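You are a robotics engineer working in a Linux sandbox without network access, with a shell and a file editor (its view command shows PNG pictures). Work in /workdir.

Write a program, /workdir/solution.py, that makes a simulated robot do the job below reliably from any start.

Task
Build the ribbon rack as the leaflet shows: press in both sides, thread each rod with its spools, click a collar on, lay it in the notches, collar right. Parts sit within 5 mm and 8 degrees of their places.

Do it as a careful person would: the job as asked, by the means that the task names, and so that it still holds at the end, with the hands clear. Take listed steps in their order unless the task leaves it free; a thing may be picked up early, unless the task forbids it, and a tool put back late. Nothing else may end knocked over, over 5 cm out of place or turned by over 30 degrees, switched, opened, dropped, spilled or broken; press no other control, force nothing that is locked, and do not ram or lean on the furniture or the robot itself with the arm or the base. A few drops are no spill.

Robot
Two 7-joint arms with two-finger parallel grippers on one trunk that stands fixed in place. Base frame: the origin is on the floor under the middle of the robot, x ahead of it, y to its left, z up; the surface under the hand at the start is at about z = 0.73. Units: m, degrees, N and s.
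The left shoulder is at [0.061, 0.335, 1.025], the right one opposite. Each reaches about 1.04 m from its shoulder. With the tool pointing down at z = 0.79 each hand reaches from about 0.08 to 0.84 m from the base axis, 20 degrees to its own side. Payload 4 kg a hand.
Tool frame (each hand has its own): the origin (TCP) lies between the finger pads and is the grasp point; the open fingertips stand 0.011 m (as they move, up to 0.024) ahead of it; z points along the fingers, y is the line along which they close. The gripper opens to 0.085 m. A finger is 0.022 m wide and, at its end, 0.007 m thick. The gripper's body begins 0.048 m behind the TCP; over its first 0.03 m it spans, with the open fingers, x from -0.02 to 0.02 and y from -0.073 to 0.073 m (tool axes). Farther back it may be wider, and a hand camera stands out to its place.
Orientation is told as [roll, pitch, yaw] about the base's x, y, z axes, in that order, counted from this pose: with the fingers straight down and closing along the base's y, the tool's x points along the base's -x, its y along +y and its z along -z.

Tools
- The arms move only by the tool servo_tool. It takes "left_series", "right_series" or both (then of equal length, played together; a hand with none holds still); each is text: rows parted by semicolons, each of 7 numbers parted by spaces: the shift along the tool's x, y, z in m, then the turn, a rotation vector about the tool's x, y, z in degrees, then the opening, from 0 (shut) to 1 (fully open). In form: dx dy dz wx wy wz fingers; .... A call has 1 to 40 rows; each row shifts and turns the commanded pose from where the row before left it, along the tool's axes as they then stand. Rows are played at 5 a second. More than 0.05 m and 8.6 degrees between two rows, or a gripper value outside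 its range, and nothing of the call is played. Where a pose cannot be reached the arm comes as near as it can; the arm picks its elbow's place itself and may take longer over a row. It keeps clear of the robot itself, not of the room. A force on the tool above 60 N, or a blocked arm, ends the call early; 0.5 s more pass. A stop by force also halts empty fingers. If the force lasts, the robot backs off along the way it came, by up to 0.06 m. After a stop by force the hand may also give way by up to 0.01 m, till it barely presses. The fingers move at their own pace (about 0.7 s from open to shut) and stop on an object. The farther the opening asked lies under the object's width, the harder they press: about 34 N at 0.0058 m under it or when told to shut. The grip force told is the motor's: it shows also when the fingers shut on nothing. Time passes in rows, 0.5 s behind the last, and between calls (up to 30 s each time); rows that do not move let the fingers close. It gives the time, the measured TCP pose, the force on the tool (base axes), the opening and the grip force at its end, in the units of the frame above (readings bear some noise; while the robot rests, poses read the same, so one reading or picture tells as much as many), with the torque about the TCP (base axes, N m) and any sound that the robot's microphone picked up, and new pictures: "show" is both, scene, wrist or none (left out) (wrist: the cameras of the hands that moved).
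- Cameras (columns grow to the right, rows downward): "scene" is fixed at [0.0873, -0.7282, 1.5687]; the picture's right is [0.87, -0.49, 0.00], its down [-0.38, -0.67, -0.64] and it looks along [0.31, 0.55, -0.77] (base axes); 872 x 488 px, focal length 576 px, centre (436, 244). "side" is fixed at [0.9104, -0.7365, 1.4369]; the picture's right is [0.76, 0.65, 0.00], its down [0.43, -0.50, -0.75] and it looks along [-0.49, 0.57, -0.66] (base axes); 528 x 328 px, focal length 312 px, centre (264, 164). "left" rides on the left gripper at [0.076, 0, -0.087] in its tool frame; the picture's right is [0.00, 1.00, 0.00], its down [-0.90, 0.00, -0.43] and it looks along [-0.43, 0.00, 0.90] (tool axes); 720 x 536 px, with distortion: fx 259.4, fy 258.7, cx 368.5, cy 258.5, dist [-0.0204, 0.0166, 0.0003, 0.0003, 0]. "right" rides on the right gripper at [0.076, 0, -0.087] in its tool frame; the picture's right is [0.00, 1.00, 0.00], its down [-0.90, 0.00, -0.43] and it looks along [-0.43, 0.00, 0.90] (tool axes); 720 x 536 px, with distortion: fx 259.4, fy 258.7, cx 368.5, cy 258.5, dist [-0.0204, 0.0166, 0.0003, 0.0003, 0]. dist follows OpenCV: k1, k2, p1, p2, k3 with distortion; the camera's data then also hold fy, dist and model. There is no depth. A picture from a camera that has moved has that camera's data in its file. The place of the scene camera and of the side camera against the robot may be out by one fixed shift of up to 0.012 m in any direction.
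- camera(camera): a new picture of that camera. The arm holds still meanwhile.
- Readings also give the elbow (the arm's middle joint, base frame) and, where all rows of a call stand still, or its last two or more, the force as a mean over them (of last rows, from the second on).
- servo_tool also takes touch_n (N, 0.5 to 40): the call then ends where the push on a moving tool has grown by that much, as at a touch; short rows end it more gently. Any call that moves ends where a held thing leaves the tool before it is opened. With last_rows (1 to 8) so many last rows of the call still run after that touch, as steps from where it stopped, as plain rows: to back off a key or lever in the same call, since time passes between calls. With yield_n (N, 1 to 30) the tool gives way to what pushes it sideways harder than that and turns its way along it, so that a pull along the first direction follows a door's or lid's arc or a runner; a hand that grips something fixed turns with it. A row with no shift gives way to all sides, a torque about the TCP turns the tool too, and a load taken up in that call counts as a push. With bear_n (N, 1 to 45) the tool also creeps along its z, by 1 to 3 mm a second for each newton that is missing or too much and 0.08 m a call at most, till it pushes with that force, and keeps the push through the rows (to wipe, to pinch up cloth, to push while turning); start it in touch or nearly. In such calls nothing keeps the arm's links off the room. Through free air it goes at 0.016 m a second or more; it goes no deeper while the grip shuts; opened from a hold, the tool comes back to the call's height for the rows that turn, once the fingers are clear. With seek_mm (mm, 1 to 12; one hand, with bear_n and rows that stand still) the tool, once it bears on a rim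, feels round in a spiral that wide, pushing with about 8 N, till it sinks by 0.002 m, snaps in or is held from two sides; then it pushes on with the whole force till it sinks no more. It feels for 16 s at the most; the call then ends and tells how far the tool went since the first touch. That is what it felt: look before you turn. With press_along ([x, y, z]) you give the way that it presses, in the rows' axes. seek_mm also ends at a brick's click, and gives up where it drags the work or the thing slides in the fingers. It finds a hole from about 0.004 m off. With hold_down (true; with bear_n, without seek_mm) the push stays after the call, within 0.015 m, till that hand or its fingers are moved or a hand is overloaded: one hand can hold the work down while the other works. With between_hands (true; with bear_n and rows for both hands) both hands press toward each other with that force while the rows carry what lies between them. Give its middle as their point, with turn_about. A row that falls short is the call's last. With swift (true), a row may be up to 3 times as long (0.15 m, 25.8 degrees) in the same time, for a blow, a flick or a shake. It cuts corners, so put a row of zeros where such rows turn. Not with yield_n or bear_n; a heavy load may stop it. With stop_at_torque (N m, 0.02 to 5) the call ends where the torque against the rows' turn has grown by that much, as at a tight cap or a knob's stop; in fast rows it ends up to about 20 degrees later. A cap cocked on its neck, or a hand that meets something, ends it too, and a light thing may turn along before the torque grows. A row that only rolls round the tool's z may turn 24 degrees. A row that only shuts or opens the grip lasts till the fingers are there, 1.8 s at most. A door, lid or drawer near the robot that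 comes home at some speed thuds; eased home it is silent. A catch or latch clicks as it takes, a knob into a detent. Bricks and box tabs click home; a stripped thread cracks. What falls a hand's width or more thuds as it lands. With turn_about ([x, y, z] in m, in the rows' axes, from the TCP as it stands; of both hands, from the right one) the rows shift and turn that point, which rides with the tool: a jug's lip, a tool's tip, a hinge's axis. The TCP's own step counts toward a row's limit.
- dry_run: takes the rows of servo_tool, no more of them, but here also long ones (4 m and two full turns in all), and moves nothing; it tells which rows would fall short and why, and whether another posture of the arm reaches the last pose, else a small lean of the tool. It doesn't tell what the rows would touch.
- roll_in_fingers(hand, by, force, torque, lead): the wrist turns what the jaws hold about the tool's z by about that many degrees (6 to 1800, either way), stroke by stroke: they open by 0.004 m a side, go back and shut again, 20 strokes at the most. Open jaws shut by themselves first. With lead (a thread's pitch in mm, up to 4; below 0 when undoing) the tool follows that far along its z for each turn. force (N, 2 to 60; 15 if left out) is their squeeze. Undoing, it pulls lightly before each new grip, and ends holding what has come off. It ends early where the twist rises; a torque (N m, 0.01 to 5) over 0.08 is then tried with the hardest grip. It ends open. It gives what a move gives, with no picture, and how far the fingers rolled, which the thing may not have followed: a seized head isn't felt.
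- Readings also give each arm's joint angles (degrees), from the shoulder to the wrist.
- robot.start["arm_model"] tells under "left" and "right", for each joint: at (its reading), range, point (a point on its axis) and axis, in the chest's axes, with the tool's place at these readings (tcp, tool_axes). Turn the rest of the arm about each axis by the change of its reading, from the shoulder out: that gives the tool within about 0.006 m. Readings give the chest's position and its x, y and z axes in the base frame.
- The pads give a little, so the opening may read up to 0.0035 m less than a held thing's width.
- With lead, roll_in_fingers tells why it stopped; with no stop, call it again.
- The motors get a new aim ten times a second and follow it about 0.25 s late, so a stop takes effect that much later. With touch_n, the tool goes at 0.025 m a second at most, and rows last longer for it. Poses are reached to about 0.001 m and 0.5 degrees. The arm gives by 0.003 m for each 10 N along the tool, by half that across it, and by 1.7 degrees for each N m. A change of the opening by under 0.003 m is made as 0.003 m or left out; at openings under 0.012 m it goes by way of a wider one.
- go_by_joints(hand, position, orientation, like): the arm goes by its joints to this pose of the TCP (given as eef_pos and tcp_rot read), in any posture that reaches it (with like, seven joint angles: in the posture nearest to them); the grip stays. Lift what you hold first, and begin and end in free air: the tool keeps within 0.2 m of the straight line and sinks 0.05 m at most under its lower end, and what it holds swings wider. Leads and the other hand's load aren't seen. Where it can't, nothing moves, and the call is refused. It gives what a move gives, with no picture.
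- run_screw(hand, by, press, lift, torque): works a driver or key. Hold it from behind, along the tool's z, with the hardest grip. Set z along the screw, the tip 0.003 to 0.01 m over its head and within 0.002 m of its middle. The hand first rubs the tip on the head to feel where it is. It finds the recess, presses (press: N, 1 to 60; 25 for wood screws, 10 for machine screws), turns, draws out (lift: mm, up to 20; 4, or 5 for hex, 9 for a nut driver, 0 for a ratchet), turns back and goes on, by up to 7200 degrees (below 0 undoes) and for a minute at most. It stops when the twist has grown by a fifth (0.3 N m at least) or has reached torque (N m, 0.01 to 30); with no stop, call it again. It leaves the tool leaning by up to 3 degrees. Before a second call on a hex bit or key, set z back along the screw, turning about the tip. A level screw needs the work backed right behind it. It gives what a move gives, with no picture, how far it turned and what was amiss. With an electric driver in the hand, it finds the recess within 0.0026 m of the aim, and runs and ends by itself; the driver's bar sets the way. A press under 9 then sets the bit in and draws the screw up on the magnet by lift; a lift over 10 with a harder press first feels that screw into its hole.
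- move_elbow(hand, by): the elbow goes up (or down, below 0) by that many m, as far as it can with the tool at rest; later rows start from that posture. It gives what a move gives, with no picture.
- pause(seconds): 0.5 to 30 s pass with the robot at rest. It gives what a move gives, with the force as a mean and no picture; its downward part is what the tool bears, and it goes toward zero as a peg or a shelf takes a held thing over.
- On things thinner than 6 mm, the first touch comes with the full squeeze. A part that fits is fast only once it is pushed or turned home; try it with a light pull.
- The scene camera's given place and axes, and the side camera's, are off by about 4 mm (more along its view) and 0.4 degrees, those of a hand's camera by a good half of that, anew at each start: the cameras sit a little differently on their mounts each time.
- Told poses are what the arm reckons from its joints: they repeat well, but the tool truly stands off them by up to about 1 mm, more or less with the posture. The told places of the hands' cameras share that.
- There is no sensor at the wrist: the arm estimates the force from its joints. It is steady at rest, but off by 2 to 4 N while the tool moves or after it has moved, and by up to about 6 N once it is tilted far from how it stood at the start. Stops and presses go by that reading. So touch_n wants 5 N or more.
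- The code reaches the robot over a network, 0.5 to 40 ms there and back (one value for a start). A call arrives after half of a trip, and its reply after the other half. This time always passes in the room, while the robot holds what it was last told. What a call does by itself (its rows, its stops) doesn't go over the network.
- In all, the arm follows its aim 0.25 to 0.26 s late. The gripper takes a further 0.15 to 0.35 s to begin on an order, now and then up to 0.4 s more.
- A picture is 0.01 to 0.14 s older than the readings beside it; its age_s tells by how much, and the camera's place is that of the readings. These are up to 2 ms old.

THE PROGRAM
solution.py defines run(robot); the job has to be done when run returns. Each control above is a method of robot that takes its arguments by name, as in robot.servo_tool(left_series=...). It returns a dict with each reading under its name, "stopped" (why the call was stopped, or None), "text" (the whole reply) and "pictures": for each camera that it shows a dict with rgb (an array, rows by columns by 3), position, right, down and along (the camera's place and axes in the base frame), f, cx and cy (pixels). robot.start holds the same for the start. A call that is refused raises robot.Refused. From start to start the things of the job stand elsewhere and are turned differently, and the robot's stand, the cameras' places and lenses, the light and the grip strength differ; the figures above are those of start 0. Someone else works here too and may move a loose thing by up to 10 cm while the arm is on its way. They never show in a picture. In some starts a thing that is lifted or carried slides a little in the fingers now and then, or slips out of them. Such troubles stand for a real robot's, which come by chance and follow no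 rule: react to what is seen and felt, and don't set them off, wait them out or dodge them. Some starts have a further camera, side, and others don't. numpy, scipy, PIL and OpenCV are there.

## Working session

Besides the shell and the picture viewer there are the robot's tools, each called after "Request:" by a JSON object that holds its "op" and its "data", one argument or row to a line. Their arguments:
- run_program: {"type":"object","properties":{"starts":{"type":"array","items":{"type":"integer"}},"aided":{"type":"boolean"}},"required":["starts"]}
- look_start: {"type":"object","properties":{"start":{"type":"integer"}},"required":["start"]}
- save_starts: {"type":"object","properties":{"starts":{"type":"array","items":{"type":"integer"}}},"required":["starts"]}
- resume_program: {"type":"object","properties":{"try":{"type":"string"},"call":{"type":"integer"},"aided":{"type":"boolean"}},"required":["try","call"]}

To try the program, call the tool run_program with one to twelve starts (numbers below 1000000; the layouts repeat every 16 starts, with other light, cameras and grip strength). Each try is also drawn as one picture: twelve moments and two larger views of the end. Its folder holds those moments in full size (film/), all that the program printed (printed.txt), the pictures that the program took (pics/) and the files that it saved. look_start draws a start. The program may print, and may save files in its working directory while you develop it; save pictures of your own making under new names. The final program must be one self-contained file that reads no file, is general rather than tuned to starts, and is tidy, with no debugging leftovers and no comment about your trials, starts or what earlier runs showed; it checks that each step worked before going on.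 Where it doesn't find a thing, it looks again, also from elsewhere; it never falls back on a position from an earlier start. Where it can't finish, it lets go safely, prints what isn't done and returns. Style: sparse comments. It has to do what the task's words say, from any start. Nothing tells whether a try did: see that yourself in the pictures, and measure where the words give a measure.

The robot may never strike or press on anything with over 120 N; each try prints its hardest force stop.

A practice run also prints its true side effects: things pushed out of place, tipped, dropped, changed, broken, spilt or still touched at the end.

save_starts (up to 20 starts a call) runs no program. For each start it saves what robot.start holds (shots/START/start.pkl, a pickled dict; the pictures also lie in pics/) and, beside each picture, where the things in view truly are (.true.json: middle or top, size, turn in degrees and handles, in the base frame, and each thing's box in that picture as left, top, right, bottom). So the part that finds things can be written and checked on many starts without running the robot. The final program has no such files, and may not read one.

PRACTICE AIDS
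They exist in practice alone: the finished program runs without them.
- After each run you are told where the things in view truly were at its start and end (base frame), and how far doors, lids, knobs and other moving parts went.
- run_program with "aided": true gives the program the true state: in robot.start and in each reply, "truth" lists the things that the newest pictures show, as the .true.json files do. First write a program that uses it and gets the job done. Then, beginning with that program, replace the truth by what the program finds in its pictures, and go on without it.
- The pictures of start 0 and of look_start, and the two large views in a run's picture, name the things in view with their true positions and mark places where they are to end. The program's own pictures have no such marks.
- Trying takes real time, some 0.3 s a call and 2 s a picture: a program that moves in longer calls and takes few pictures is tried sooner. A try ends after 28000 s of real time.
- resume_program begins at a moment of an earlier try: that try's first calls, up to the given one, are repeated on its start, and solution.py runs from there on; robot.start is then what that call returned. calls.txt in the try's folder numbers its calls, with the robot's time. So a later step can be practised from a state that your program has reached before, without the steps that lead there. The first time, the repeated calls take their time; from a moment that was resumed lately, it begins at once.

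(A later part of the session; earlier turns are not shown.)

```bash
cd /workdir && cat src/20_parts.py src/30_vision.py
```

```text
# ---------------------------------------------------------------- the kit's parts

def joined(pieces):
    return tuple(np.vstack(column) for column in zip(*pieces))


def loop(corners, spacing):
    corners = mm(*corners)
    return [line(a, b, spacing * MM) for a, b in zip(corners, np.roll(corners, -1, axis=0))]


def rectangle(x, y, z, spacing):
    return loop([(x[0], y[0], z), (x[1], y[0], z), (x[1], y[1], z), (x[0], y[1], z)], spacing)


def hoop(radius, height):
    return circle(radius * MM, height * MM, int(10 + 1.2 * radius))


def flanks(eye, radius, low, high):
    """The two lines that bound a cylinder round z as seen from the eye."""
    share = radius * MM / max(norm(eye[:2]), 1e-6)
    if share > 0.7:
        return []
    toward = unit(eye * [1, 1, 0])
    feet = [radius * MM * (share * toward + side * np.sqrt(1 - share ** 2) * np.cross(UP, toward)) for side in (-1, 1)]
    return [line(foot + low * MM * UP, foot + high * MM * UP, 3.5 * MM) for foot in feet]


def end_arc(eye, radius, height, outward):
    """The half of a rounded end's rim that stands against the background."""
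    points, tangents = hoop(radius, height)
    keep = points[:, :2] @ eye[:2] * outward * (eye[2] - height * MM) < 0
    return points[keep], tangents[keep]


class Part:
    """Its pose is None while its place is not known."""
    SURE = 0.45
    shape = []
    marks = []

    def __init__(self, pose=None):
        self.pose = pose

    def __str__(self):
        return type(self).__name__.lower()

    @property
    def solids(self):
        return [solid.at(self.pose) for solid in self.shape] if self.pose else []

    @property
    def centre(self):
        return self.pose.p

    def edges(self, eye):
        return self.marks

    def own_outline(self, eye):
        points, tangents = joined(self.edges(eye))
        seen = np.ones(len(points), bool)
        for solid in self.shape:
            seen &= ~solid.hides(eye, points, -0.25 * MM)
        return points[seen], tangents[seen]

    def outline(self, eye):
        """Points on the edges that the eye sees of this part, and the edges' directions."""
        points, tangents = self.own_outline(self.pose.local(eye))
        return self.pose @ points, tangents @ self.pose.R.T


class Base(Part):
    """Origin in the middle of its top; the red lip is toward -x."""
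    HEIGHT, SLOT_Y = 18, 61.5
    shape = [box((-104, 104), (-80, 80), (-HEIGHT, 0)), box((-102, -92), (-50, 50), (0, 5))]
    slots = sum((rectangle(x, (y - 5.45, y + 5.45), 0, 4) for x in ((-71.5, -43), (28.5, 79)) for y in (-61.5, 61.5)), [])
    marks = rectangle((-104, 104), (-80, 80), 0, 9) + slots
    rests = [(Pose(mm(0, 0, HEIGHT)), range(-24, 25, 3))]

    def seat(self, side):
        return self.pose @ Pose(mm(3.75, side * self.SLOT_Y, -10))

    def notches(self, row):
        """Where a rod lies, collar to the right; row 0 is at the back."""
        x, _, _, top = Side.STEPS[2 - row]
        return self.seat(0) @ Pose(mm(x, Rod.LENGTH / 2 - 0.5, top - 13.5), about(AHEAD, 90))


class Side(Part):
    """Origin under its middle, level with the ends of the tabs; the high end is toward +x."""
    STEPS = [(-62, -92, -31, 65), (0, -31, 31, 81), (62, 31, 92, 97)]
    shape = [box((-92, 92), (-5, 5), (10, 47)), box((-75, 74.5), (-5, 5), (0, 10))] + [
        box(x, (-5, 5), (46, z)) for notch, start, end, top in STEPS
        for x, z in (((start, notch - 6), top), ((notch + 6, end), top), ((start, end), top - 18))]
    profile = [(-92, 10)] + [corner for notch, start, end, top in STEPS for corner in (
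        (start, top), (notch - 8.4, top), (notch - 5.4, top - 5), (notch - 5.4, top - 18), (notch + 5.4, top - 18),
        (notch + 5.4, top - 5), (notch + 8.4, top), (end, top))] + [(92, 10)]
    rests = [(Pose(mm(0, 0, 0)), range(-9, 10, 3))]

    def edges(self, eye):
        faces = [loop([(x, y, z) for x, z in self.profile], 7)[:-1] for y in (-5, 5)]
        return sum(faces, []) + [line(mm(x, -5, z), mm(x, 5, z), 3.3 * MM) for x, z in self.profile[1:-1]]

    @property
    def centre(self):
        return self.pose @ mm(0, 0, 48.5)


class Block(Part):
    """Origin in the middle of its top."""
    HEIGHT = 22
    shape = [box((-14, 14), (-14, 14), (-HEIGHT, 0))]
    marks = rectangle((-14, 14), (-14, 14), 0, 4) + [hoop(5, 0)]

    @property
    def seat(self):
        return self.pose @ Pose(mm(0, 0, -18))


class Leaflet(Part):
    """Origin in the middle of its lower edge, x to the right, y up the page; the marks are its view from above."""
    ROWS, CELLS = (97, 66, 35), (108.7, 120.4, 132.1, 143.8)
    shape = [box((-216, 216), (0, 312), (-120, 0))]
    marks = rectangle((85, 166), (9, 125), 0, 4) + sum((rectangle((103, 149.5), (y - 12, y + 12), 0, 4) for y in ROWS), [])


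class Ring(Part):
    """A spool or a collar: origin in the middle, z along the bore."""
    RADIUS = BODY = HEIGHT = BORE = 0
    CIRCLES = ()

    @property
    def rests(self):
        return [(Pose(mm(0, 0, self.HEIGHT / 2)), [0]), (Pose(mm(0, 0, self.RADIUS), about(LEFT, 90)), range(0, 180, 10))]

    def skin(self):
        """Points on the faces and round the body, where its colour shows."""
        middle, half = (self.RADIUS + self.CIRCLES[1]) / 2 * MM, self.HEIGHT / 2 * MM
        return np.vstack([circle(r, z, 16)[0] for r, z in ((middle, half), (middle, -half), (self.RADIUS * MM, 0))])

    def edges(self, eye):
        half = np.copysign(self.HEIGHT / 2, eye[2])
        return ([hoop(radius, half) for radius in self.CIRCLES] + [hoop(self.RADIUS, -half)]
                + flanks(eye, self.BODY, -half, half))


class Spool(Ring):
    RADIUS, BODY, HEIGHT, BORE = 25, 24.7, 22, 6.15
    CIRCLES = (RADIUS, 10.5, BORE)
    shape = [drum(RADIUS, -11, 11)]

    def __init__(self, colour):
        super().__init__()
        self.colour = colour

    def __str__(self):
        return f"{self.colour} spool"


class Collar(Ring):
    RADIUS, BODY, HEIGHT, BORE = 15, 15, 12, 4.6
    CIRCLES = (RADIUS, BORE)
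    shape = [drum(RADIUS, -6, 6)]
    colour = "black"


class Rod(Part):
    """Origin at the end of the stub, z toward the tip."""
    SURE = 0.55
    LENGTH, FLANGE = 145, 26
    SECTIONS = [(4.5, 0, 18), (17, 18, FLANGE), (5.5, FLANGE, 115), (4.5, 115, LENGTH)]

    def __init__(self, pose=None):
        super().__init__(pose)
        self.rings, self.fastened = [], False

    def level(self, index):
        """Where along the rod the ring with this index begins."""
        return self.FLANGE + sum(ring.HEIGHT for ring in self.rings[:index])

    @property
    def sections(self):
        return self.SECTIONS + [(ring.RADIUS, self.level(i), self.level(i + 1)) for i, ring in enumerate(self.rings)]

    @property
    def shape(self):
        return [drum(*section) for section in self.sections]

    @property
    def centre(self):
        return self.pose @ mm(0, 0, self.LENGTH / 2)

    @property
    def tip(self):
        return self.pose @ mm(0, 0, self.LENGTH)

    def edges(self, eye):
        rims = [hoop(radius, z) for radius, low, high in self.sections if radius > 6 for z in (low, high)]
        ends = [end_arc(eye, 3.9, 0, -1), end_arc(eye, 3.7, self.LENGTH, 1)]
        return rims + ends + sum((flanks(eye, *section) for section in self.sections), [])


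class Pads(Part):
    """The edges of the fully open finger pads, in the tool frame."""
    marks = [line(mm(*a) * [1, side, 1], mm(*b) * [1, side, 1], 1.5 * MM) for side in (-1, 1) for a, b in (
        ((-11, 42.6, -25), (-11, 42.6, 5)), ((-6, 42.6, 10.8), (7, 42.6, 10.8)), ((11, 43.7, -26), (11, 43.7, 4)),
        ((11, 49.3, -26), (11, 49.3, 5)), ((11, 44, -27), (11, 49, -27)), ((11, 42.5, 7.7), (11, 48, 7.7)))]


# ---------------------------------------------------------------- pictures

def sample(image, uv):
    flat = uv.reshape(-1, 2).astype(np.float32)
    padded = np.resize(flat, (-(-len(flat) // 256), 256, 2))
    values = cv2.remap(image, padded, None, cv2.INTER_LINEAR, borderMode=cv2.BORDER_REPLICATE)
    return values.reshape(-1, *image.shape[2:])[:len(flat)].reshape(uv.shape[:-1] + image.shape[2:])


def grain(image):
    """For each pixel the doubled direction of the edge there: of length 1 on a clear edge, 0 on a plain face."""
    gx, gy = (cv2.Sobel(image, cv2.CV_32F, 1 - i, i, scale=1 / 8) for i in (0, 1))
    xx, yy, xy = (np.sum(a * b, -1) for a, b in ((gx, gx), (gy, gy), (gx, gy)))
    return np.stack([xx - yy, 2 * xy], -1) / (xx + yy + 40)[..., None]


def doubled(normals):
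    return np.stack([normals[..., 0] ** 2 - normals[..., 1] ** 2, 2 * normals[..., 0] * normals[..., 1]], -1)


class Shot:
    """A picture from a hand's camera."""

    def __init__(self, picture, arm):
        self.arm, self.gap = arm, round(arm.gap / MM)
        self.told = camera_pose(picture)
        self.tool = self.told @ arm.lens.inv
        self.focal = vec(picture["f"], picture.get("fy", picture["f"]))
        self.middle = vec(picture["cx"], picture["cy"])
        self.dist = np.array(picture.get("dist", np.zeros(5)), float)
        rgb = picture["rgb"].astype(np.float32)
        self.size = vec(rgb.shape[1], rgb.shape[0])
        self.balanced = None
        self.image = cv2.GaussianBlur(rgb, (0, 0), 0.7) * np.float32(150 / max(np.median(rgb[:len(rgb) // 2]), 40))
        self.vivid = self.image + 2.5 * (self.image - self.image.mean(2, keepdims=True))

    @property
    def pose(self):
        return self.told @ self.arm.mount

    def grain(self):
        return grain(self.vivid)

    def hand(self):
        return [solid.at(self.tool) for solid in hand_solids(self.gap)[:15]]

    def unhidden(self):
        """1 for the pixels that look past the hand."""
        width, height = self.size.astype(int)
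        uv = np.mgrid[3:height:6, 3:width:6][::-1].transpose(1, 2, 0)
        rays = np.c_[((uv - self.middle) / self.focal).reshape(-1, 2), np.ones(uv.size // 2)]
        hidden = np.any([solid.hides(self.pose.p, self.pose @ rays, 3 * MM) for solid in self.hand], axis=0)
        mask = cv2.resize(np.float32(~hidden).reshape(uv.shape[:2]), (width, height))
        mask[[0, 1, -2, -1]] = mask[:, [0, 1, -2, -1]] = 0
        return mask

    def beside(self, solids):
        """1 for the pixels that look past the hand and these solids."""
        mask = self.unhidden.copy()
        for solid in solids:
            beads = solid.beads()
            cv2.fillConvexPoly(mask, cv2.convexHull(np.int32(np.round(self.project(beads[beads[:, 3] == 0, :3])))), 0)
        return mask

    def project(self, points):
        q = self.pose.local(points)
        x, y = (np.clip(q[..., i] / np.maximum(q[..., 2], 1e-4), -3, 3) for i in (0, 1))
        k1, k2, p1, p2, k3 = self.dist
        r = x * x + y * y
        gain = 1 + r * (k1 + r * (k2 + r * k3))
        bent = [x * gain + 2 * p1 * x * y + p2 * (r + 2 * x * x), y * gain + p1 * (r + 2 * y * y) + 2 * p2 * x * y]
        return np.stack(bent, -1) * self.focal + self.middle

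    def colours(self, points):
        """The colours at far points, and which of them the hand does not hide."""
        uv = self.project(points)
        return sample(self.image, uv), sample(self.unhidden, uv) > 0.9

    def sees(self, points, solids):
        uv = self.project(points)
        seen = np.all((uv > 4) & (uv < self.size - 5), axis=1)
        if seen.any():
            eye, middle = self.pose.p, points[seen].mean(0)
            spread, way = norm(points[seen] - middle).max(), unit(middle - eye)
            for solid in self.hand + solids:
                if norm(np.cross(solid.pose.p - eye, way)) < spread + norm(solid.half) + 3 * MM:
                    seen &= ~solid.hides(eye, points, (1.5 if solid in self.hand else -0.3) * MM)
        return seen

    def trace(self, part, solids):
        """The part's visible outline: points, their pixels, and the outline's normals in the picture."""
        points, tangents = part.outline(self.pose.p)
        seen = isinstance(part, Pads) | self.sees(points, solids)
        points, tangents = points[seen], tangents[seen]
        uv = self.project(points)
        return points, uv, unit(self.project(points + 1e-4 * tangents) - uv)[:, ::-1] * [1, -1]

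    def agreement(self, uv, normals):
        return np.sum(sample(self.grain, uv) * doubled(normals), -1)

    def best_slide(self, uv, normals, limit):
        span = np.arange(-round(limit), round(limit) + 1)
        slides = np.array(list(itertools.product(span, span)), float)
        every = 1 + len(uv) // 120
        profile = np.abs(np.sum((sample(self.vivid, uv[::every] + slides[:, None] + normals[::every])
                                 - sample(self.vivid, uv[::every] + slides[:, None] - normals[::every])) ** 2, -1)) ** 0.25
        score = (self.agreement(uv[::every] + slides[:, None], normals[::every]) * np.minimum(profile, 8)).mean(1)
        return slides[np.argmax(score * (1 - 0.15 * (norm(slides) / max(limit, 1)) ** 2))]

    def nearest_edges(self, uv, normals, reach):
        """Along each normal: the offset of the best edge within reach, and a weight for it."""
        offsets = np.arange(-reach - 1, reach + 1.01, 0.5)
        across = uv[:, None] + offsets[:, None] * normals[:, None]
        profile = sum(sample(self.vivid, across + k * normals[:, None, ::-1] * [1, -1]) for k in (-1, 0, 1)) / 3
        slope, offsets = norm(profile[:, 2:] - profile[:, :-2]), offsets[1:-1]
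        peaks = (slope[:, 1:-1] >= slope[:, :-2]) & (slope[:, 1:-1] > slope[:, 2:])
        aligned = np.maximum(self.agreement(across[:, 2:-2], normals[:, None]), 0)
        score = peaks * aligned * np.sqrt(slope[:, 1:-1]) * np.exp(-(offsets[1:-1] / reach) ** 2)
        rows, best = np.arange(len(uv)), score.argmax(1)
        a, b, c = (slope[rows, best + k] for k in range(3))
        fine = np.clip(0.25 * (a - c) / np.minimum(a - 2 * b + c, -1e-6), -0.25, 0.25)
        return offsets[best + 1] + fine, (score.max(1) > 0) * aligned[rows, best] ** 2


class Guess:
    """What is known of a part's pose beforehand: its spread in mm and degrees, along these axes."""

    def __init__(self, part, shift, spin, axes=np.eye(3), pivot=None, shots=None):
        self.part, self.pose, self.shots = part, part.pose, shots
        self.pivot = part.pose.local(part.centre if pivot is None else pivot)
        spreads = (np.ones(3) * shift * MM, np.radians(np.ones(3) * spin))
        self.weights = np.zeros((6, 6))
        for i, spread in zip((0, 3), spreads):
            self.weights[i:i + 3, i:i + 3] = axes @ np.diag(spread ** -2.0) @ axes.T

    def strayed(self):
        now, then = self.part.pose, self.pose
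        return np.r_[now @ self.pivot - then @ self.pivot, turn_of(now.R @ then.R.T)]

    def nudge(self, twist):
        pivot, spin = self.part.pose @ self.pivot, turn(twist[3:])
        self.part.pose = Pose(pivot + twist[:3] + spin @ (self.part.pose.p - pivot), spin @ self.part.pose.R)


def adjust(guesses, shots, scenery, slide=0.0, reaches=(3, 2, 1.5), calibrate=()):
    """Moves the parts, and the cameras of the arms to calibrate, till the outlines lie on the pictures' edges.
    Returns for each part the share of its visible outline that does, and how many points of it are visible."""
    size = 6 * (len(guesses) + len(calibrate))
    mount_weights = np.r_[[(3 * MM) ** -2] * 3, [np.radians(0.3) ** -2] * 3]
    for round_, reach in enumerate(reaches):
        matches, tally = [], np.zeros((len(guesses), 2))
        for i, guess in enumerate(guesses):
            others = [solid for part in scenery if part is not guess.part for solid in part.solids]
            for shot in guess.shots or shots:
                points, uv, normals = shot.trace(guess.part, others)
                if len(points) < 8:
                    continue
                if slide and round_ == 0:
                    uv = uv + shot.best_slide(uv, normals, min(30, slide * shot.focal[0] / norm(points[0] - shot.pose.p)))
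                offsets, weights = shot.nearest_edges(uv, normals, reach)
                tally[i] += np.sum(np.sqrt(weights) * (np.abs(offsets) < 1.2)), len(points)
                matches.append((i, shot, guess.part.pose.local(points), uv + offsets[:, None] * normals, normals, weights))
        for step in range(4):
            H, b = np.zeros((size, size)), np.zeros(size)
            for i, shot, local, found, normals, weights in matches:
                points = guesses[i].part.pose @ local
                uv = shot.project(points + 1e-5 * np.eye(4, 3)[:, None])
                miss = np.sum((found - uv[3]) * normals, 1)
                pull = np.sum((uv[:3] - uv[3]) * normals, 2).T / 1e-5
                J = np.zeros((len(points), size))
                J[:, 6 * i:6 * i + 6] = np.c_[pull, np.cross(points - guesses[i].part.pose @ guesses[i].pivot, pull)]
                if shot.arm in calibrate:
                    j, eye = 6 * (len(guesses) + calibrate.index(shot.arm)), shot.pose
                    J[:, j:j + 6] = -np.c_[pull @ eye.R, np.cross(points - eye.p, pull) @ eye.R]
                scale = reach / 3 if step or round_ else 30
                weights = weights / (1 + (miss / scale) ** 2)
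                H, b = H + J.T @ (J * weights[:, None]), b + J.T @ (weights * miss)
            for i, guess in enumerate(guesses):
                H[6 * i:6 * i + 6, 6 * i:6 * i + 6] += guess.weights
                b[6 * i:6 * i + 6] -= guess.weights @ guess.strayed()
            for j, arm in enumerate(calibrate, len(guesses)):
                H[6 * j:6 * j + 6, 6 * j:6 * j + 6] += np.diag(mount_weights)
                b[6 * j:6 * j + 6] -= mount_weights * np.r_[arm.mount.p, turn_of(arm.mount.R)]
            twists = np.linalg.solve(H, b).reshape(-1, 6)
            for guess, twist in zip(guesses, twists):
                guess.nudge(twist)
            for arm, twist in zip(calibrate, twists[len(guesses):]):
                arm.mount = arm.mount @ Pose(twist[:3], turn(twist[3:]))
    return tally[:, 0] / np.maximum(tally[:, 1], 1), tally[:, 1]


def calibrate_on_pads(arm, shots):
    """Finds where the camera sits on the hand from its view of the open fingers."""
    fits = []
    for shot in shots:
        pads = Pads(shot.tool)
        support = adjust([Guess(pads, 5, 0.001)], [shot], [], 7 * MM, (6, 4, 3, 2))[0][0]
        fits.append((support, (shot.tool.p - pads.pose.p) @ shot.pose.R))
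    best = max(support for support, _ in fits)
    arm.mount = arm.mount @ Pose(np.median([shift for support, shift in fits if support > 0.85 * best], axis=0))


def best_shift(part, shots, scenery, shifts):
    """Of these shifts, the one that lays the part's outline best on the pictures' edges, and how well."""
    solids = [solid for other in scenery if other is not part for solid in other.solids]
    total, count = np.zeros(len(shifts)), 20
    for shot in shots:
        points, _, normals = shot.trace(part, solids)
        if len(points):
            total += shot.agreement(shot.project(points + shifts[:, None]), normals).sum(1)
            count += len(points)
    return total.max() / count, shifts[total.argmax()]


class Chart:
    """The edges that several pictures show on level planes over a stretch of the table."""
    CELL = 1.5 * MM

    def __init__(self, shots, low, high):
        self.shots, self.levels = shots, {}
        self.points = grid(*(np.arange(a, b, self.CELL) for a, b in zip(low[:2], high)), [0])[:, :, 0]

    def level(self, height):
        if height not in self.levels:
            total, count = 0, 0.5
            for shot in self.shots:
                colours, seen = shot.colours(self.points + height * MM * UP)
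                total, count = total + grain(colours) * seen[..., None], count + seen[..., None]
            self.levels[height] = np.float32(total / count)
        return self.levels[height]

    def match(self, points, tangents):
        cells, heights = np.round(points[:, :2] / self.CELL).astype(int), np.round(points[:, 2] / MM / 2) * 2
        middle, total = np.abs(cells).max(), 0
        for height in set(heights):
            here, kernel = heights == height, np.zeros((2 * middle + 1, 2 * middle + 1, 2), np.float32)
            np.add.at(kernel, tuple((cells[here] + middle).T), -doubled(tangents[here, 1::-1]) / len(cells))
            for i in (0, 1):
                total = total + cv2.filter2D(self.level(height)[..., i], -1, kernel[..., i], borderType=cv2.BORDER_CONSTANT)
        return total

    def candidates(self, part, yaws, count, apart):
        """The best places, as (score, pose), for a part that rests as it does now over the origin."""
        points, tangents = part.outline(10 * UP)
        top = np.abs(tangents[:, 2]) < 0.4
        for solid in part.solids:
            top &= ~solid.hides(10 * UP, points + MM * UP, 0.3 * MM)
        spins = [about(UP, yaw) for yaw in yaws]
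        scores = np.array([self.match(points[top] @ spin.T, tangents[top] @ spin.T) for spin in spins])
        best, found = scores.max(0), []
        for _ in range(count):
            cell = np.unravel_index(best.argmax(), best.shape)
            found.append((best[cell], Pose(self.points[cell], spins[scores[:, cell[0], cell[1]].argmax()]) @ part.pose))
            best[norm(self.points - self.points[cell]) < apart] = -1
        return found
```

```bash
cd /workdir && cat src/40_scene.py
```

```text
# ---------------------------------------------------------------- what lies where

HUES = {"blue": (0.37, 0.54, 1), "gold": (1, 0.88, 0.45), "green": (0.55, 1, 0.87), "pink": (1, 0.71, 0.92),
        "red": (1, 0.38, 0.45), "white": (0.83, 0.89, 1)}
MAT = mm(-210, -500, 0), mm(260, 500, 170)
TABLE = box((-200, 900), (-1200, 1200), (-60, 0))
RAILS = box((-76, 84), (-192, -107), (0, 14))
CLUTTER = [box((-200, 300), (485, 900), (0, 50)), box((320, 900), (-300, 900), (0, 260))]


def name_colour(rgb):
    """From a colour given relative to the mat's."""
    name = min(HUES, key=lambda hue: norm(rgb / rgb.max() - HUES[hue]))
    if name == "white" and rgb.max() < 1:
        return "black" if rgb.max() < 0.75 else None
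    return name if norm(rgb / rgb.max() - HUES[name]) < 0.22 else None


class Scene:
    def __init__(self):
        self.kit = self.leaflet = None
        self.base, self.blocks = Base(), []
        self.sides, self.rods = [Side() for _ in range(2)], [Rod() for _ in range(3)]
        self.rings = [Collar() for _ in range(3)]
        self.rows = []

    @property
    def parts(self):
        return [part for part in [self.base] + self.blocks + self.sides + self.rods + self.rings if part.pose]

    @property
    def missing(self):
        return [part for part in [self.base] + self.sides + self.rods + self.rings if not part.pose]

    def solids(self, *but):
        return [solid for part in self.parts if part not in but for solid in part.solids]

    def obstacles(self, *but):
        return self.solids(*but) + self.leaflet.solids + [solid.at(self.kit) for solid in [RAILS] + CLUTTER]

    def rod_in(self, block):
        for rod in self.rods:
            if rod.pose and norm(rod.pose.p - block.seat.p) < 5 * MM and angle(rod.pose.axis, UP) < 6:
                return rod

    def anchor(self, shots):
        """Finds the base, and by it the mat with its blocks and leaflet."""
        rest, yaws = self.base.rests[0]
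        score, pose = Chart(shots, (0.25, -0.45), (0.95, 0.35)).candidates(Base(rest.shifted(0.738 * UP)), yaws, 1, 0)[0]
        if score < 0.42:
            raise Trouble("the base is not in sight")
        self.base.pose = pose
        adjust([Guess(self.base, 5, (0.2, 0.2, 2))], shots, [], 6 * MM)
        self.lay_out()

    def lay_out(self):
        ahead = unit(self.base.pose.R[:, 0] * [1, 1, 0])
        self.kit = Pose(self.base.pose.p - Base.HEIGHT * MM * UP, swing(AHEAD, ahead))
        self.blocks = [Block(self.kit @ Pose(mm(x, 135, Block.HEIGHT))) for x in (-106, -6, 94)]
        self.leaflet = Leaflet(self.kit @ Pose(mm(155, 0, 0), about(LEFT, -60) @ about(UP, -90)))

    def calibrate(self, shots, arms):
        """Fits the cameras' mounts and all that is found to one another."""
        guesses = [Guess(part, 3, 2 if isinstance(part, Rod) else 0.7) for part in self.parts]
        guesses += [Guess(Pads(shot.tool), 0.2, 0.2, shots=[shot]) for shot in shots if shot.gap >= 85]
        adjust(guesses, shots, self.parts, 0, (3, 3, 2, 1.5), arms)

    def balanced(self, shot):
        """The picture's colours relative to the mat's."""
        if shot.balanced is None:
            patches = grid(np.arange(-180, 150, 10), np.r_[-420:-200:10, 100:420:10], [0]).reshape(-1, 3)
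            colours, seen = shot.colours(self.kit @ (patches * MM))
            shot.balanced = shot.image / (np.median(colours[seen], axis=0) if seen.sum() > 20 else np.float32(150))
        return shot.balanced

    def colour_at(self, points, shots, solids):
        colours = [sample(self.balanced(shot), shot.project(points))[shot.sees(points, solids)] for shot in shots]
        return name_colour(np.median(np.vstack(colours), axis=0)) if sum(map(len, colours)) > 3 else None

    def read_leaflet(self, shot):
        """The rows' colours, back row first and each from flange to collar."""
        page = self.leaflet.pose
        slides = grid(np.arange(-12, 13), np.arange(-12, 13), [0]).reshape(-1, 3) * MM @ page.R.T
        score, slide = best_shift(self.leaflet, [shot], [], slides)
        cell = grid([-1.5, 0, 1.5], [-5, 0, 5], [0]).reshape(-1, 3)
        rows = [[self.colour_at(page @ mm(*(cell + [x, y, 0])) + slide, [shot], self.solids()) for x in Leaflet.CELLS]
                for y in Leaflet.ROWS]
        if score < 0.3 or any(colour not in HUES for row in rows for colour in row):
            raise Trouble("the leaflet cannot be read")
        self.rows = rows
        self.rings += [Spool(colour) for row in rows for colour in row]

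    def fit(self, part, shots, shift, spin, slide=0.0):
        """Refines the part's pose if the pictures bear it out. Returns how well they do, or None if it is out of view."""
        before = part.pose
        support, count = (a[0] for a in adjust([Guess(part, shift, spin)], shots, self.parts, slide))
        if isinstance(part, Ring) and self.colour_at(part.pose @ part.skin(), shots, self.solids()) != part.colour:
            support = 0.0
        if support < part.SURE or count < 25:
            part.pose = before
        return support if count >= 25 else None

    def overlaps(self, part):
        balls = np.vstack([solid.beads() for solid in part.solids])
        balls = balls[balls[:, 3] > 0]
        solids = self.solids(part, *self.blocks) + self.leaflet.solids + [TABLE.at(self.kit)]
        return clearance([Pose(np.zeros(3))], balls, solids)[0] < -5 * MM

    def search(self, shots):
        """Looks for the missing parts all over the mat."""
        corners = self.kit @ grid(*np.transpose(MAT)).reshape(-1, 3)
        chart = Chart(shots, corners.min(0), corners.max(0))
        self.search_rests(chart, [part for part in self.missing if not isinstance(part, (Rod, Collar))], 0)
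        self.search_rods(shots)
        self.search_rests(chart, [part for part in self.missing if isinstance(part, Collar)], 0)

    def search_rests(self, chart, parts, attitude):
        for kind in dict.fromkeys(map(type, parts)):
            wanted = [part for part in parts if type(part) is kind]
            rest, yaws = wanted[0].rests[attitude]
            wanted[0].pose = rest.shifted(self.kit.p[2] * UP)
            places = chart.candidates(wanted[0], yaws, 22 if issubclass(kind, Ring) else 4, 22 * MM)
            wanted[0].pose = None
            for score, pose in places:
                for part in [part for part in wanted if not part.pose and score > 0.25]:
                    part.pose = pose
                    if isinstance(part, Ring) and self.colour_at(pose @ part.skin(), chart.shots, self.solids()) != part.colour:
                        part.pose = None
                    elif self.overlaps(part) or (self.fit(part, chart.shots, 2, 2, 3 * MM) or 0) < part.SURE:
                        part.pose = None
                    else:
                        break

    def wood(self, shot):
        """How much each pixel looks like bare wood."""
        red, green, blue = np.log(np.maximum(self.balanced(shot), 0.05)).transpose(2, 0, 1)
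        warm, ruddy = red - blue, red - green
        return np.float32(np.clip((warm - 0.08) / 0.1, 0, 1) * np.clip((0.12 + 0.3 * warm - ruddy) / 0.05, 0, 1)
                          * np.clip((ruddy + 0.05) / 0.04, 0, 1))

    def wood_cloud(self, shots, woods):
        """Points of space that look like slim wood from all sides and belong to no known part."""
        points = self.kit @ grid(*(np.arange(a + 3 * MM, b, 4 * MM) for a, b in zip(*MAT))).reshape(-1, 3)
        hits, views = np.zeros((2, len(points)))
        for shot, wood in zip(shots, woods):
            broad = cv2.dilate(np.float32(cv2.blur(np.float32(wood > 0.1), (31, 31)) > 0.72), np.ones((21, 21)))
            uv = shot.project(points)
            seen = sample(shot.unhidden * (1 - broad * (wood > 0.1)), uv)
            hits, views = hits + seen * sample(wood, uv), views + seen
            points, hits, views = (a[views - hits < 1.5] for a in (points, hits, views))
        points = points[(views > 2.5) & (hits > 0.78 * views)]
        for solid in self.obstacles() + [TABLE.at(self.kit)]:
            points = points[solid.distance(points) > 2 * MM]
        return points

    def search_rods(self, shots):
        wanted = [rod for rod in self.rods if not rod.pose and not rod.rings]
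        if not wanted:
            return
        woods = [self.wood(shot) for shot in shots]
        seeds = [(block.seat.p, block.seat @ mm(0, 0, Rod.LENGTH)) for block in self.blocks]
        seeds += [ends[::way] for ends in stretches(self.wood_cloud(shots, woods), 16) for way in (1, -1)]
        for _ in range(len(wanted) + 1):
            wooden = [solid for part in self.blocks + self.sides + self.rods for solid in part.solids]
            maps = [np.dstack([cv2.GaussianBlur(wood, (0, 0), 1.5), shot.beside(wooden)]) for shot, wood in zip(shots, woods)]
            fits = sorted((fit_silhouette(np.array(ends), shots, maps) for ends in seeds), key=lambda fit: -fit[0])
            seeds = [ends for score, ends in fits if score > 0.62]
            if any(self.settle_rod(wanted[0], ends, shots) for ends in seeds[:10]):
                wanted.pop(0)
            if not wanted:
                return

    def settle_rod(self, rod, ends, shots):
        fits = []
        for reach in (0, 22):
            rod.pose = Pose(ends[0], swing(UP, ends[1] - ends[0]))
            adjust([Guess(rod, 4, 4)], shots, self.parts, 0, (5, 3))
            slides = np.arange(-reach, reach + 1)[:, None] * MM * rod.pose.axis
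            rod.pose = rod.pose.shifted(best_shift(rod, shots, self.parts, slides)[1])
            fits.append(((self.fit(rod, shots, 3, 3) or 0) * (not self.overlaps(rod)), rod.pose))
        support, pose = max(fits, key=lambda fit: fit[0])
        rod.pose = pose if support >= rod.SURE else None
        return rod.pose


def stretches(cloud, count):
    """The ends of straight stretches, as long as a rod, that the cloud fills best."""
    random, found = np.random.default_rng(0), []
    while len(found) < count and len(cloud) > 15:
        some = cloud[random.permutation(len(cloud))[:1500]]
        first, second = np.nonzero(np.abs(norm(some[:150, None] - some) - 0.07) < 0.04)
        pairs = random.permutation(len(first))[:600]
        if not len(pairs):
            break
        middles, axes = (some[first[pairs]] + some[second[pairs]]) / 2, unit(some[first[pairs]] - some[second[pairs]])
        along = np.einsum("ijk,ik->ij", some - middles[:, None], axes)
        near = (norm(some - middles[:, None]) ** 2 - along ** 2 < (4 * MM) ** 2) & (np.abs(along) < 0.08)
        best = np.argmax([len(set(np.round(a[keep] / (6 * MM)))) for a, keep in zip(along, near)])
        middle, axis = middles[best] + axes[best] * np.median(along[best, near[best]]), axes[best]
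        found.append([middle + end * Rod.LENGTH / 2 * MM * axis for end in (-1, 1)])
        cloud = cloud[(norm(np.cross(cloud - middle, axis)) > 9 * MM) | (norm(cloud - middle) > 0.08)]
    return found


def fit_silhouette(ends, shots, maps):
    """Moves a rod's two ends till it covers wood in the pictures with none beside it. Returns the score and the ends."""
    marks = [(z, 0, 1) for z in range(3, 145, 10)] + [(22, x, 1.5) for x in (-13, 13)] + [(152, 0, -2), (-7, 0, -0.5)]
    along, across, weights = np.transpose(marks + [(z, x, -0.8) for z in range(50, 145, 22) for x in (-9, 9)])
    random = np.random.default_rng(0)
    for spread in mm(12, 9, 6, 4, 3, 2, 1.5, 1):
        tries = ends + spread * random.normal(size=(150, 2, 3)) * random.random((150, 2, 1)) * (np.arange(150) > 0)[:, None, None]
        axes = unit(tries[:, 1] - tries[:, 0])
        feet = tries.mean(1) + axes * (2 * spread * random.normal(size=(150, 1)) * (np.arange(150) > 0)[:, None] - Rod.LENGTH / 2 * MM)
        total, count = 0, 10
        for shot, image in zip(shots, maps):
            sideways = unit(np.cross(axes, feet - shot.pose.p))
            points = feet[:, None] + MM * (along[:, None] * axes[:, None] + across[:, None] * sideways[:, None])
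            wood, seen = np.moveaxis(sample(image, shot.project(points)), -1, 0)
            total, count = total + ((wood - (weights < 0)) * seen) @ weights, count + seen @ np.abs(weights)
        best = np.argmax(total / count)
        ends = np.array([feet[best], feet[best] + Rod.LENGTH * MM * axes[best]])
    return (total / count)[best], ends
```

```bash
cd /workdir && cat src/50_plan.py
```

```text
# ---------------------------------------------------------------- choosing grasps and ways

Grip = collections.namedtuple("Grip", "cost tool width depths")
Plan = collections.namedtuple("Plan", "cost arm tool width opening")
NO_PLAN = Plan(np.inf, None, None, 0, 0)
PLAY = 4 * MM


def grips(part):
    """Ways to hold the part: the tool in its frame, and how far in mm its axis may lie ahead of the TCP."""
    def grip(cost, height, tilt, camera_on_top, width, depths):
        return Grip(cost, Pose(mm(0, 0, height), leaning(180, tilt, camera_on_top)), width * MM, mm(*depths))

    if isinstance(part, Side):
        return [Grip(tilt / 30, Pose(mm(22, 0, 70), leaning(180, tilt)), 10 * MM, mm(6, 6)) for tilt in (0, 8, 16, 24)]
    if isinstance(part, Spool):
        return [grip(abs(tilt - 38) / 40, 7, tilt, True, 50, (4, 14)) for tilt in (38, 30, 46, 58, 70)]
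    if isinstance(part, Collar):
        return [grip(abs(tilt - 15) / 40, 6, tilt, True, 30, (6, 18)) for tilt in (15, 5, 25, 35, 50, 65)]
    if part.rings:
        return [grip(abs(tilt - 60) / 30 + on_top / 2, 70, tilt, on_top, 50, (12, 16))
                for tilt in (60, 70, 80) for on_top in (False, True)]
    return [grip(abs(height - 75) / 100 + abs(tilt - 55) / 100 + on_top * 0.3, height, tilt, on_top, 11, (8, 20))
            for height in (55, 75, 100) for tilt in (40, 55, 70) for on_top in (False, True)]


def rolled(part, pose, step):
    """The poses that look the same as this one for the part."""
    if isinstance(part, Side):
        return [pose]
    level = np.degrees(np.arctan2(pose.R[2, 1], pose.R[2, 0])) if abs(pose.axis[2]) < 0.98 else 0
    return [pose @ Pose(np.zeros(3), about(UP, level + roll)) for roll in range(0, 360, step)]


def lowest(tool, gap):
    corners = grid([-1, 1], [-1, 1], [1]).reshape(-1, 1, 3) * (mm((11, 7, -3), (7, 7, 0)) + [0, gap / 2, fingertip(gap)])
    return (tool @ corners)[..., 2].min()


def way_in(tool):
    """The most upward direction along which the open fingers pass what lies between them."""
    return unit(UP - tool.R[2, 1] * tool.R[:, 1])


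def rate(scene, arm, tools, gaps, obstacles, rise):
    """The cost of working at each tool pose, coming from above; endless where it cannot be done."""
    strain = np.maximum(arm.strain(tools), arm.strain([tool.shifted(rise * UP) for tool in tools]))
    slopes = np.array([tool.R[2] for tool in tools])
    costs = np.where((strain < 0.9) & (slopes[:, 2] < -0.1), strain ** 2 + 0.6 * np.abs(slopes[:, 1]), np.inf)
    able = np.flatnonzero(np.isfinite(costs))
    if len(able):
        beads = np.vstack([hand_beads(round(gap / MM)) for gap in gaps])
        poses = [tools[i].shifted(by) for i in able for by in (0 * UP, 0.3 * rise * UP, rise * UP, 0.6 * rise * way_in(tools[i]))]
        room = clearance(poses, beads, obstacles, 14 * MM).reshape(-1, 4).min(1)
        over_table = clearance(poses[::4], beads, [TABLE.at(scene.kit)]) > 0.5 * MM
        costs[able] += np.where(over_table & (room > 0.5 * MM), 2.5 * (1 - room / (14 * MM)) ** 3, np.inf)
    return costs


def plan_release(scene, arm, part, hold, width, goals, step=10):
    """The best (cost, tool pose) to let go of the part at one of the goals, given as (cost, pose)."""
    best = (np.inf, None)
    for cost, goal in goals:
        if cost < best[0]:
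            tools = [pose @ hold.inv for pose in rolled(part, goal, step)]
            costs = cost + rate(scene, arm, tools, [width + 2 * PLAY], scene.obstacles(part), 0.05)
            costs += [0.05 * norm(turn_of(tool.R @ arm.pose.R.T)) * bool(arm.held) for tool in tools]
            best = min(best, (costs.min(), tools[costs.argmin()]), key=lambda option: option[0])
    return best


def plan_grasp(scene, arm, part, goals):
    """The best grasp from which the part can be brought to a goal."""
    ways = [part.pose]
    if isinstance(part, Ring):
        ways = [way for way in (part.pose, part.pose @ Pose(np.zeros(3), about(AHEAD, 180))) if way.axis[2] > -0.5]
    best, obstacles = NO_PLAN, scene.obstacles(part)
    for grip, way, play in itertools.product(sorted(grips(part), key=lambda grip: grip.cost), ways, (2 * PLAY, PLAY)):
        cost, opening = grip.cost + 0.4 * (play == PLAY), grip.width + 2 * play
        if cost >= best.cost:
            continue
        tools = []
        for pose in rolled(part, way, 10):
            tool = pose @ grip.tool
            depth = max(grip.depths[0], (scene.kit.p[2] + 2 * MM - lowest(tool, grip.width)) / max(-tool.axis[2], 0.1))
            if depth <= grip.depths[1] and abs(tool.R[2, 1]) < 0.6:
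                tools.append(tool.advanced(-depth))
        if not tools or clearance(tools[:1], hand_beads(round(opening / MM)), part.solids)[0] < 2 * MM:
            continue
        costs = cost + rate(scene, arm, tools, [opening, grip.width], obstacles, 0.06)
        if costs.min() < best.cost:
            tool = tools[costs.argmin()]
            cost = costs.min() + plan_release(scene, arm, part, tool.inv @ way, grip.width, goals)[0]
            best = min(best, Plan(cost, arm, tool, grip.width, opening), key=lambda plan: plan.cost)
    return best


def way_out(arm, obstacles, rise):
    """The lift, straight or a little aslant, that leaves most room for the hand and its load."""
    slants = np.vstack([np.zeros(3), circle(8 * MM, 0, 8)[0]])
    poses = [arm.pose.shifted(slant * min(1, lift / 0.016) + lift * UP) for slant in slants for lift in mm(8, 16, 25, 35, 50)]
    room = clearance(poses, arm.beads(), obstacles, 3 * MM).reshape(len(slants), -1)
    slant = slants[np.argmax(room.min(1) + room.mean(1) - 0.15 * norm(slants))]
    return [arm.pose.shifted(slant + lift * UP) for lift in (0.016, rise)]


def route(arm, goal, obstacles, margin):
    """The way to the goal, as low as the things in between allow."""
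    start = arm.pose
    turning = np.abs(arm.postures([goal])[0] - arm.joints)[4:].max()
    count = 3 + int(max(norm(goal.p - start.p) / 0.025, turning / 10))
    path = [Pose(p, R) for p, R in zip(np.linspace(start.p, goal.p, count), arm.sweep(start, goal, count))]
    lifts = np.arange(0, 0.32, 0.015)
    room = clearance([pose.shifted(lift * UP) for pose in path for lift in lifts], arm.beads(), obstacles, margin)
    blocked = room.reshape(count, -1) < margin
    heights = np.array([pose.p[2] for pose in path]) + (blocked * (lifts + 0.015)).max(1)
    heights = ndimage.maximum_filter1d(heights, 3) if blocked.any() else heights
    heights = np.minimum(np.maximum.accumulate(heights), np.maximum.accumulate(heights[::-1])[::-1])
    return [pose.shifted((height - pose.p[2]) * UP) for pose, height in zip(path, heights)] + [goal]


def viewpoint(arm, eye, target, obstacles):
    """A tool pose that brings the camera to the eye, or near it, looking at the target."""
    options = []
    for pull, aim, roll in itertools.product((0, 0.04, 0.08, 0.14), (-0.18, 0, -0.36), range(0, 360, 15)):
        at = eye + pull * unit((arm.shoulder - eye) * [1, 1, 0])
        R = swing(-UP, target - at) @ about(UP, roll) @ TOOL_DOWN @ swing(vec(aim, 0, 1), UP)
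        cost = 8 * pull + abs(aim + 0.18) + 0.1 * norm(turn_of(R @ arm.pose.R.T)) + 0.1 * norm(turn_of(R @ TOOL_DOWN))
        options.append((cost, Pose(at - R @ CAMERA_ON_TOOL, R)))
    costs, tools = zip(*options)
    strain = arm.strain(tools)
    tight = clearance(tools, hand_beads(85), obstacles) < 0.025
    return tools[np.argmin(costs + strain ** 2 + 10 * (strain > 0.85) + 100 * tight)]
```

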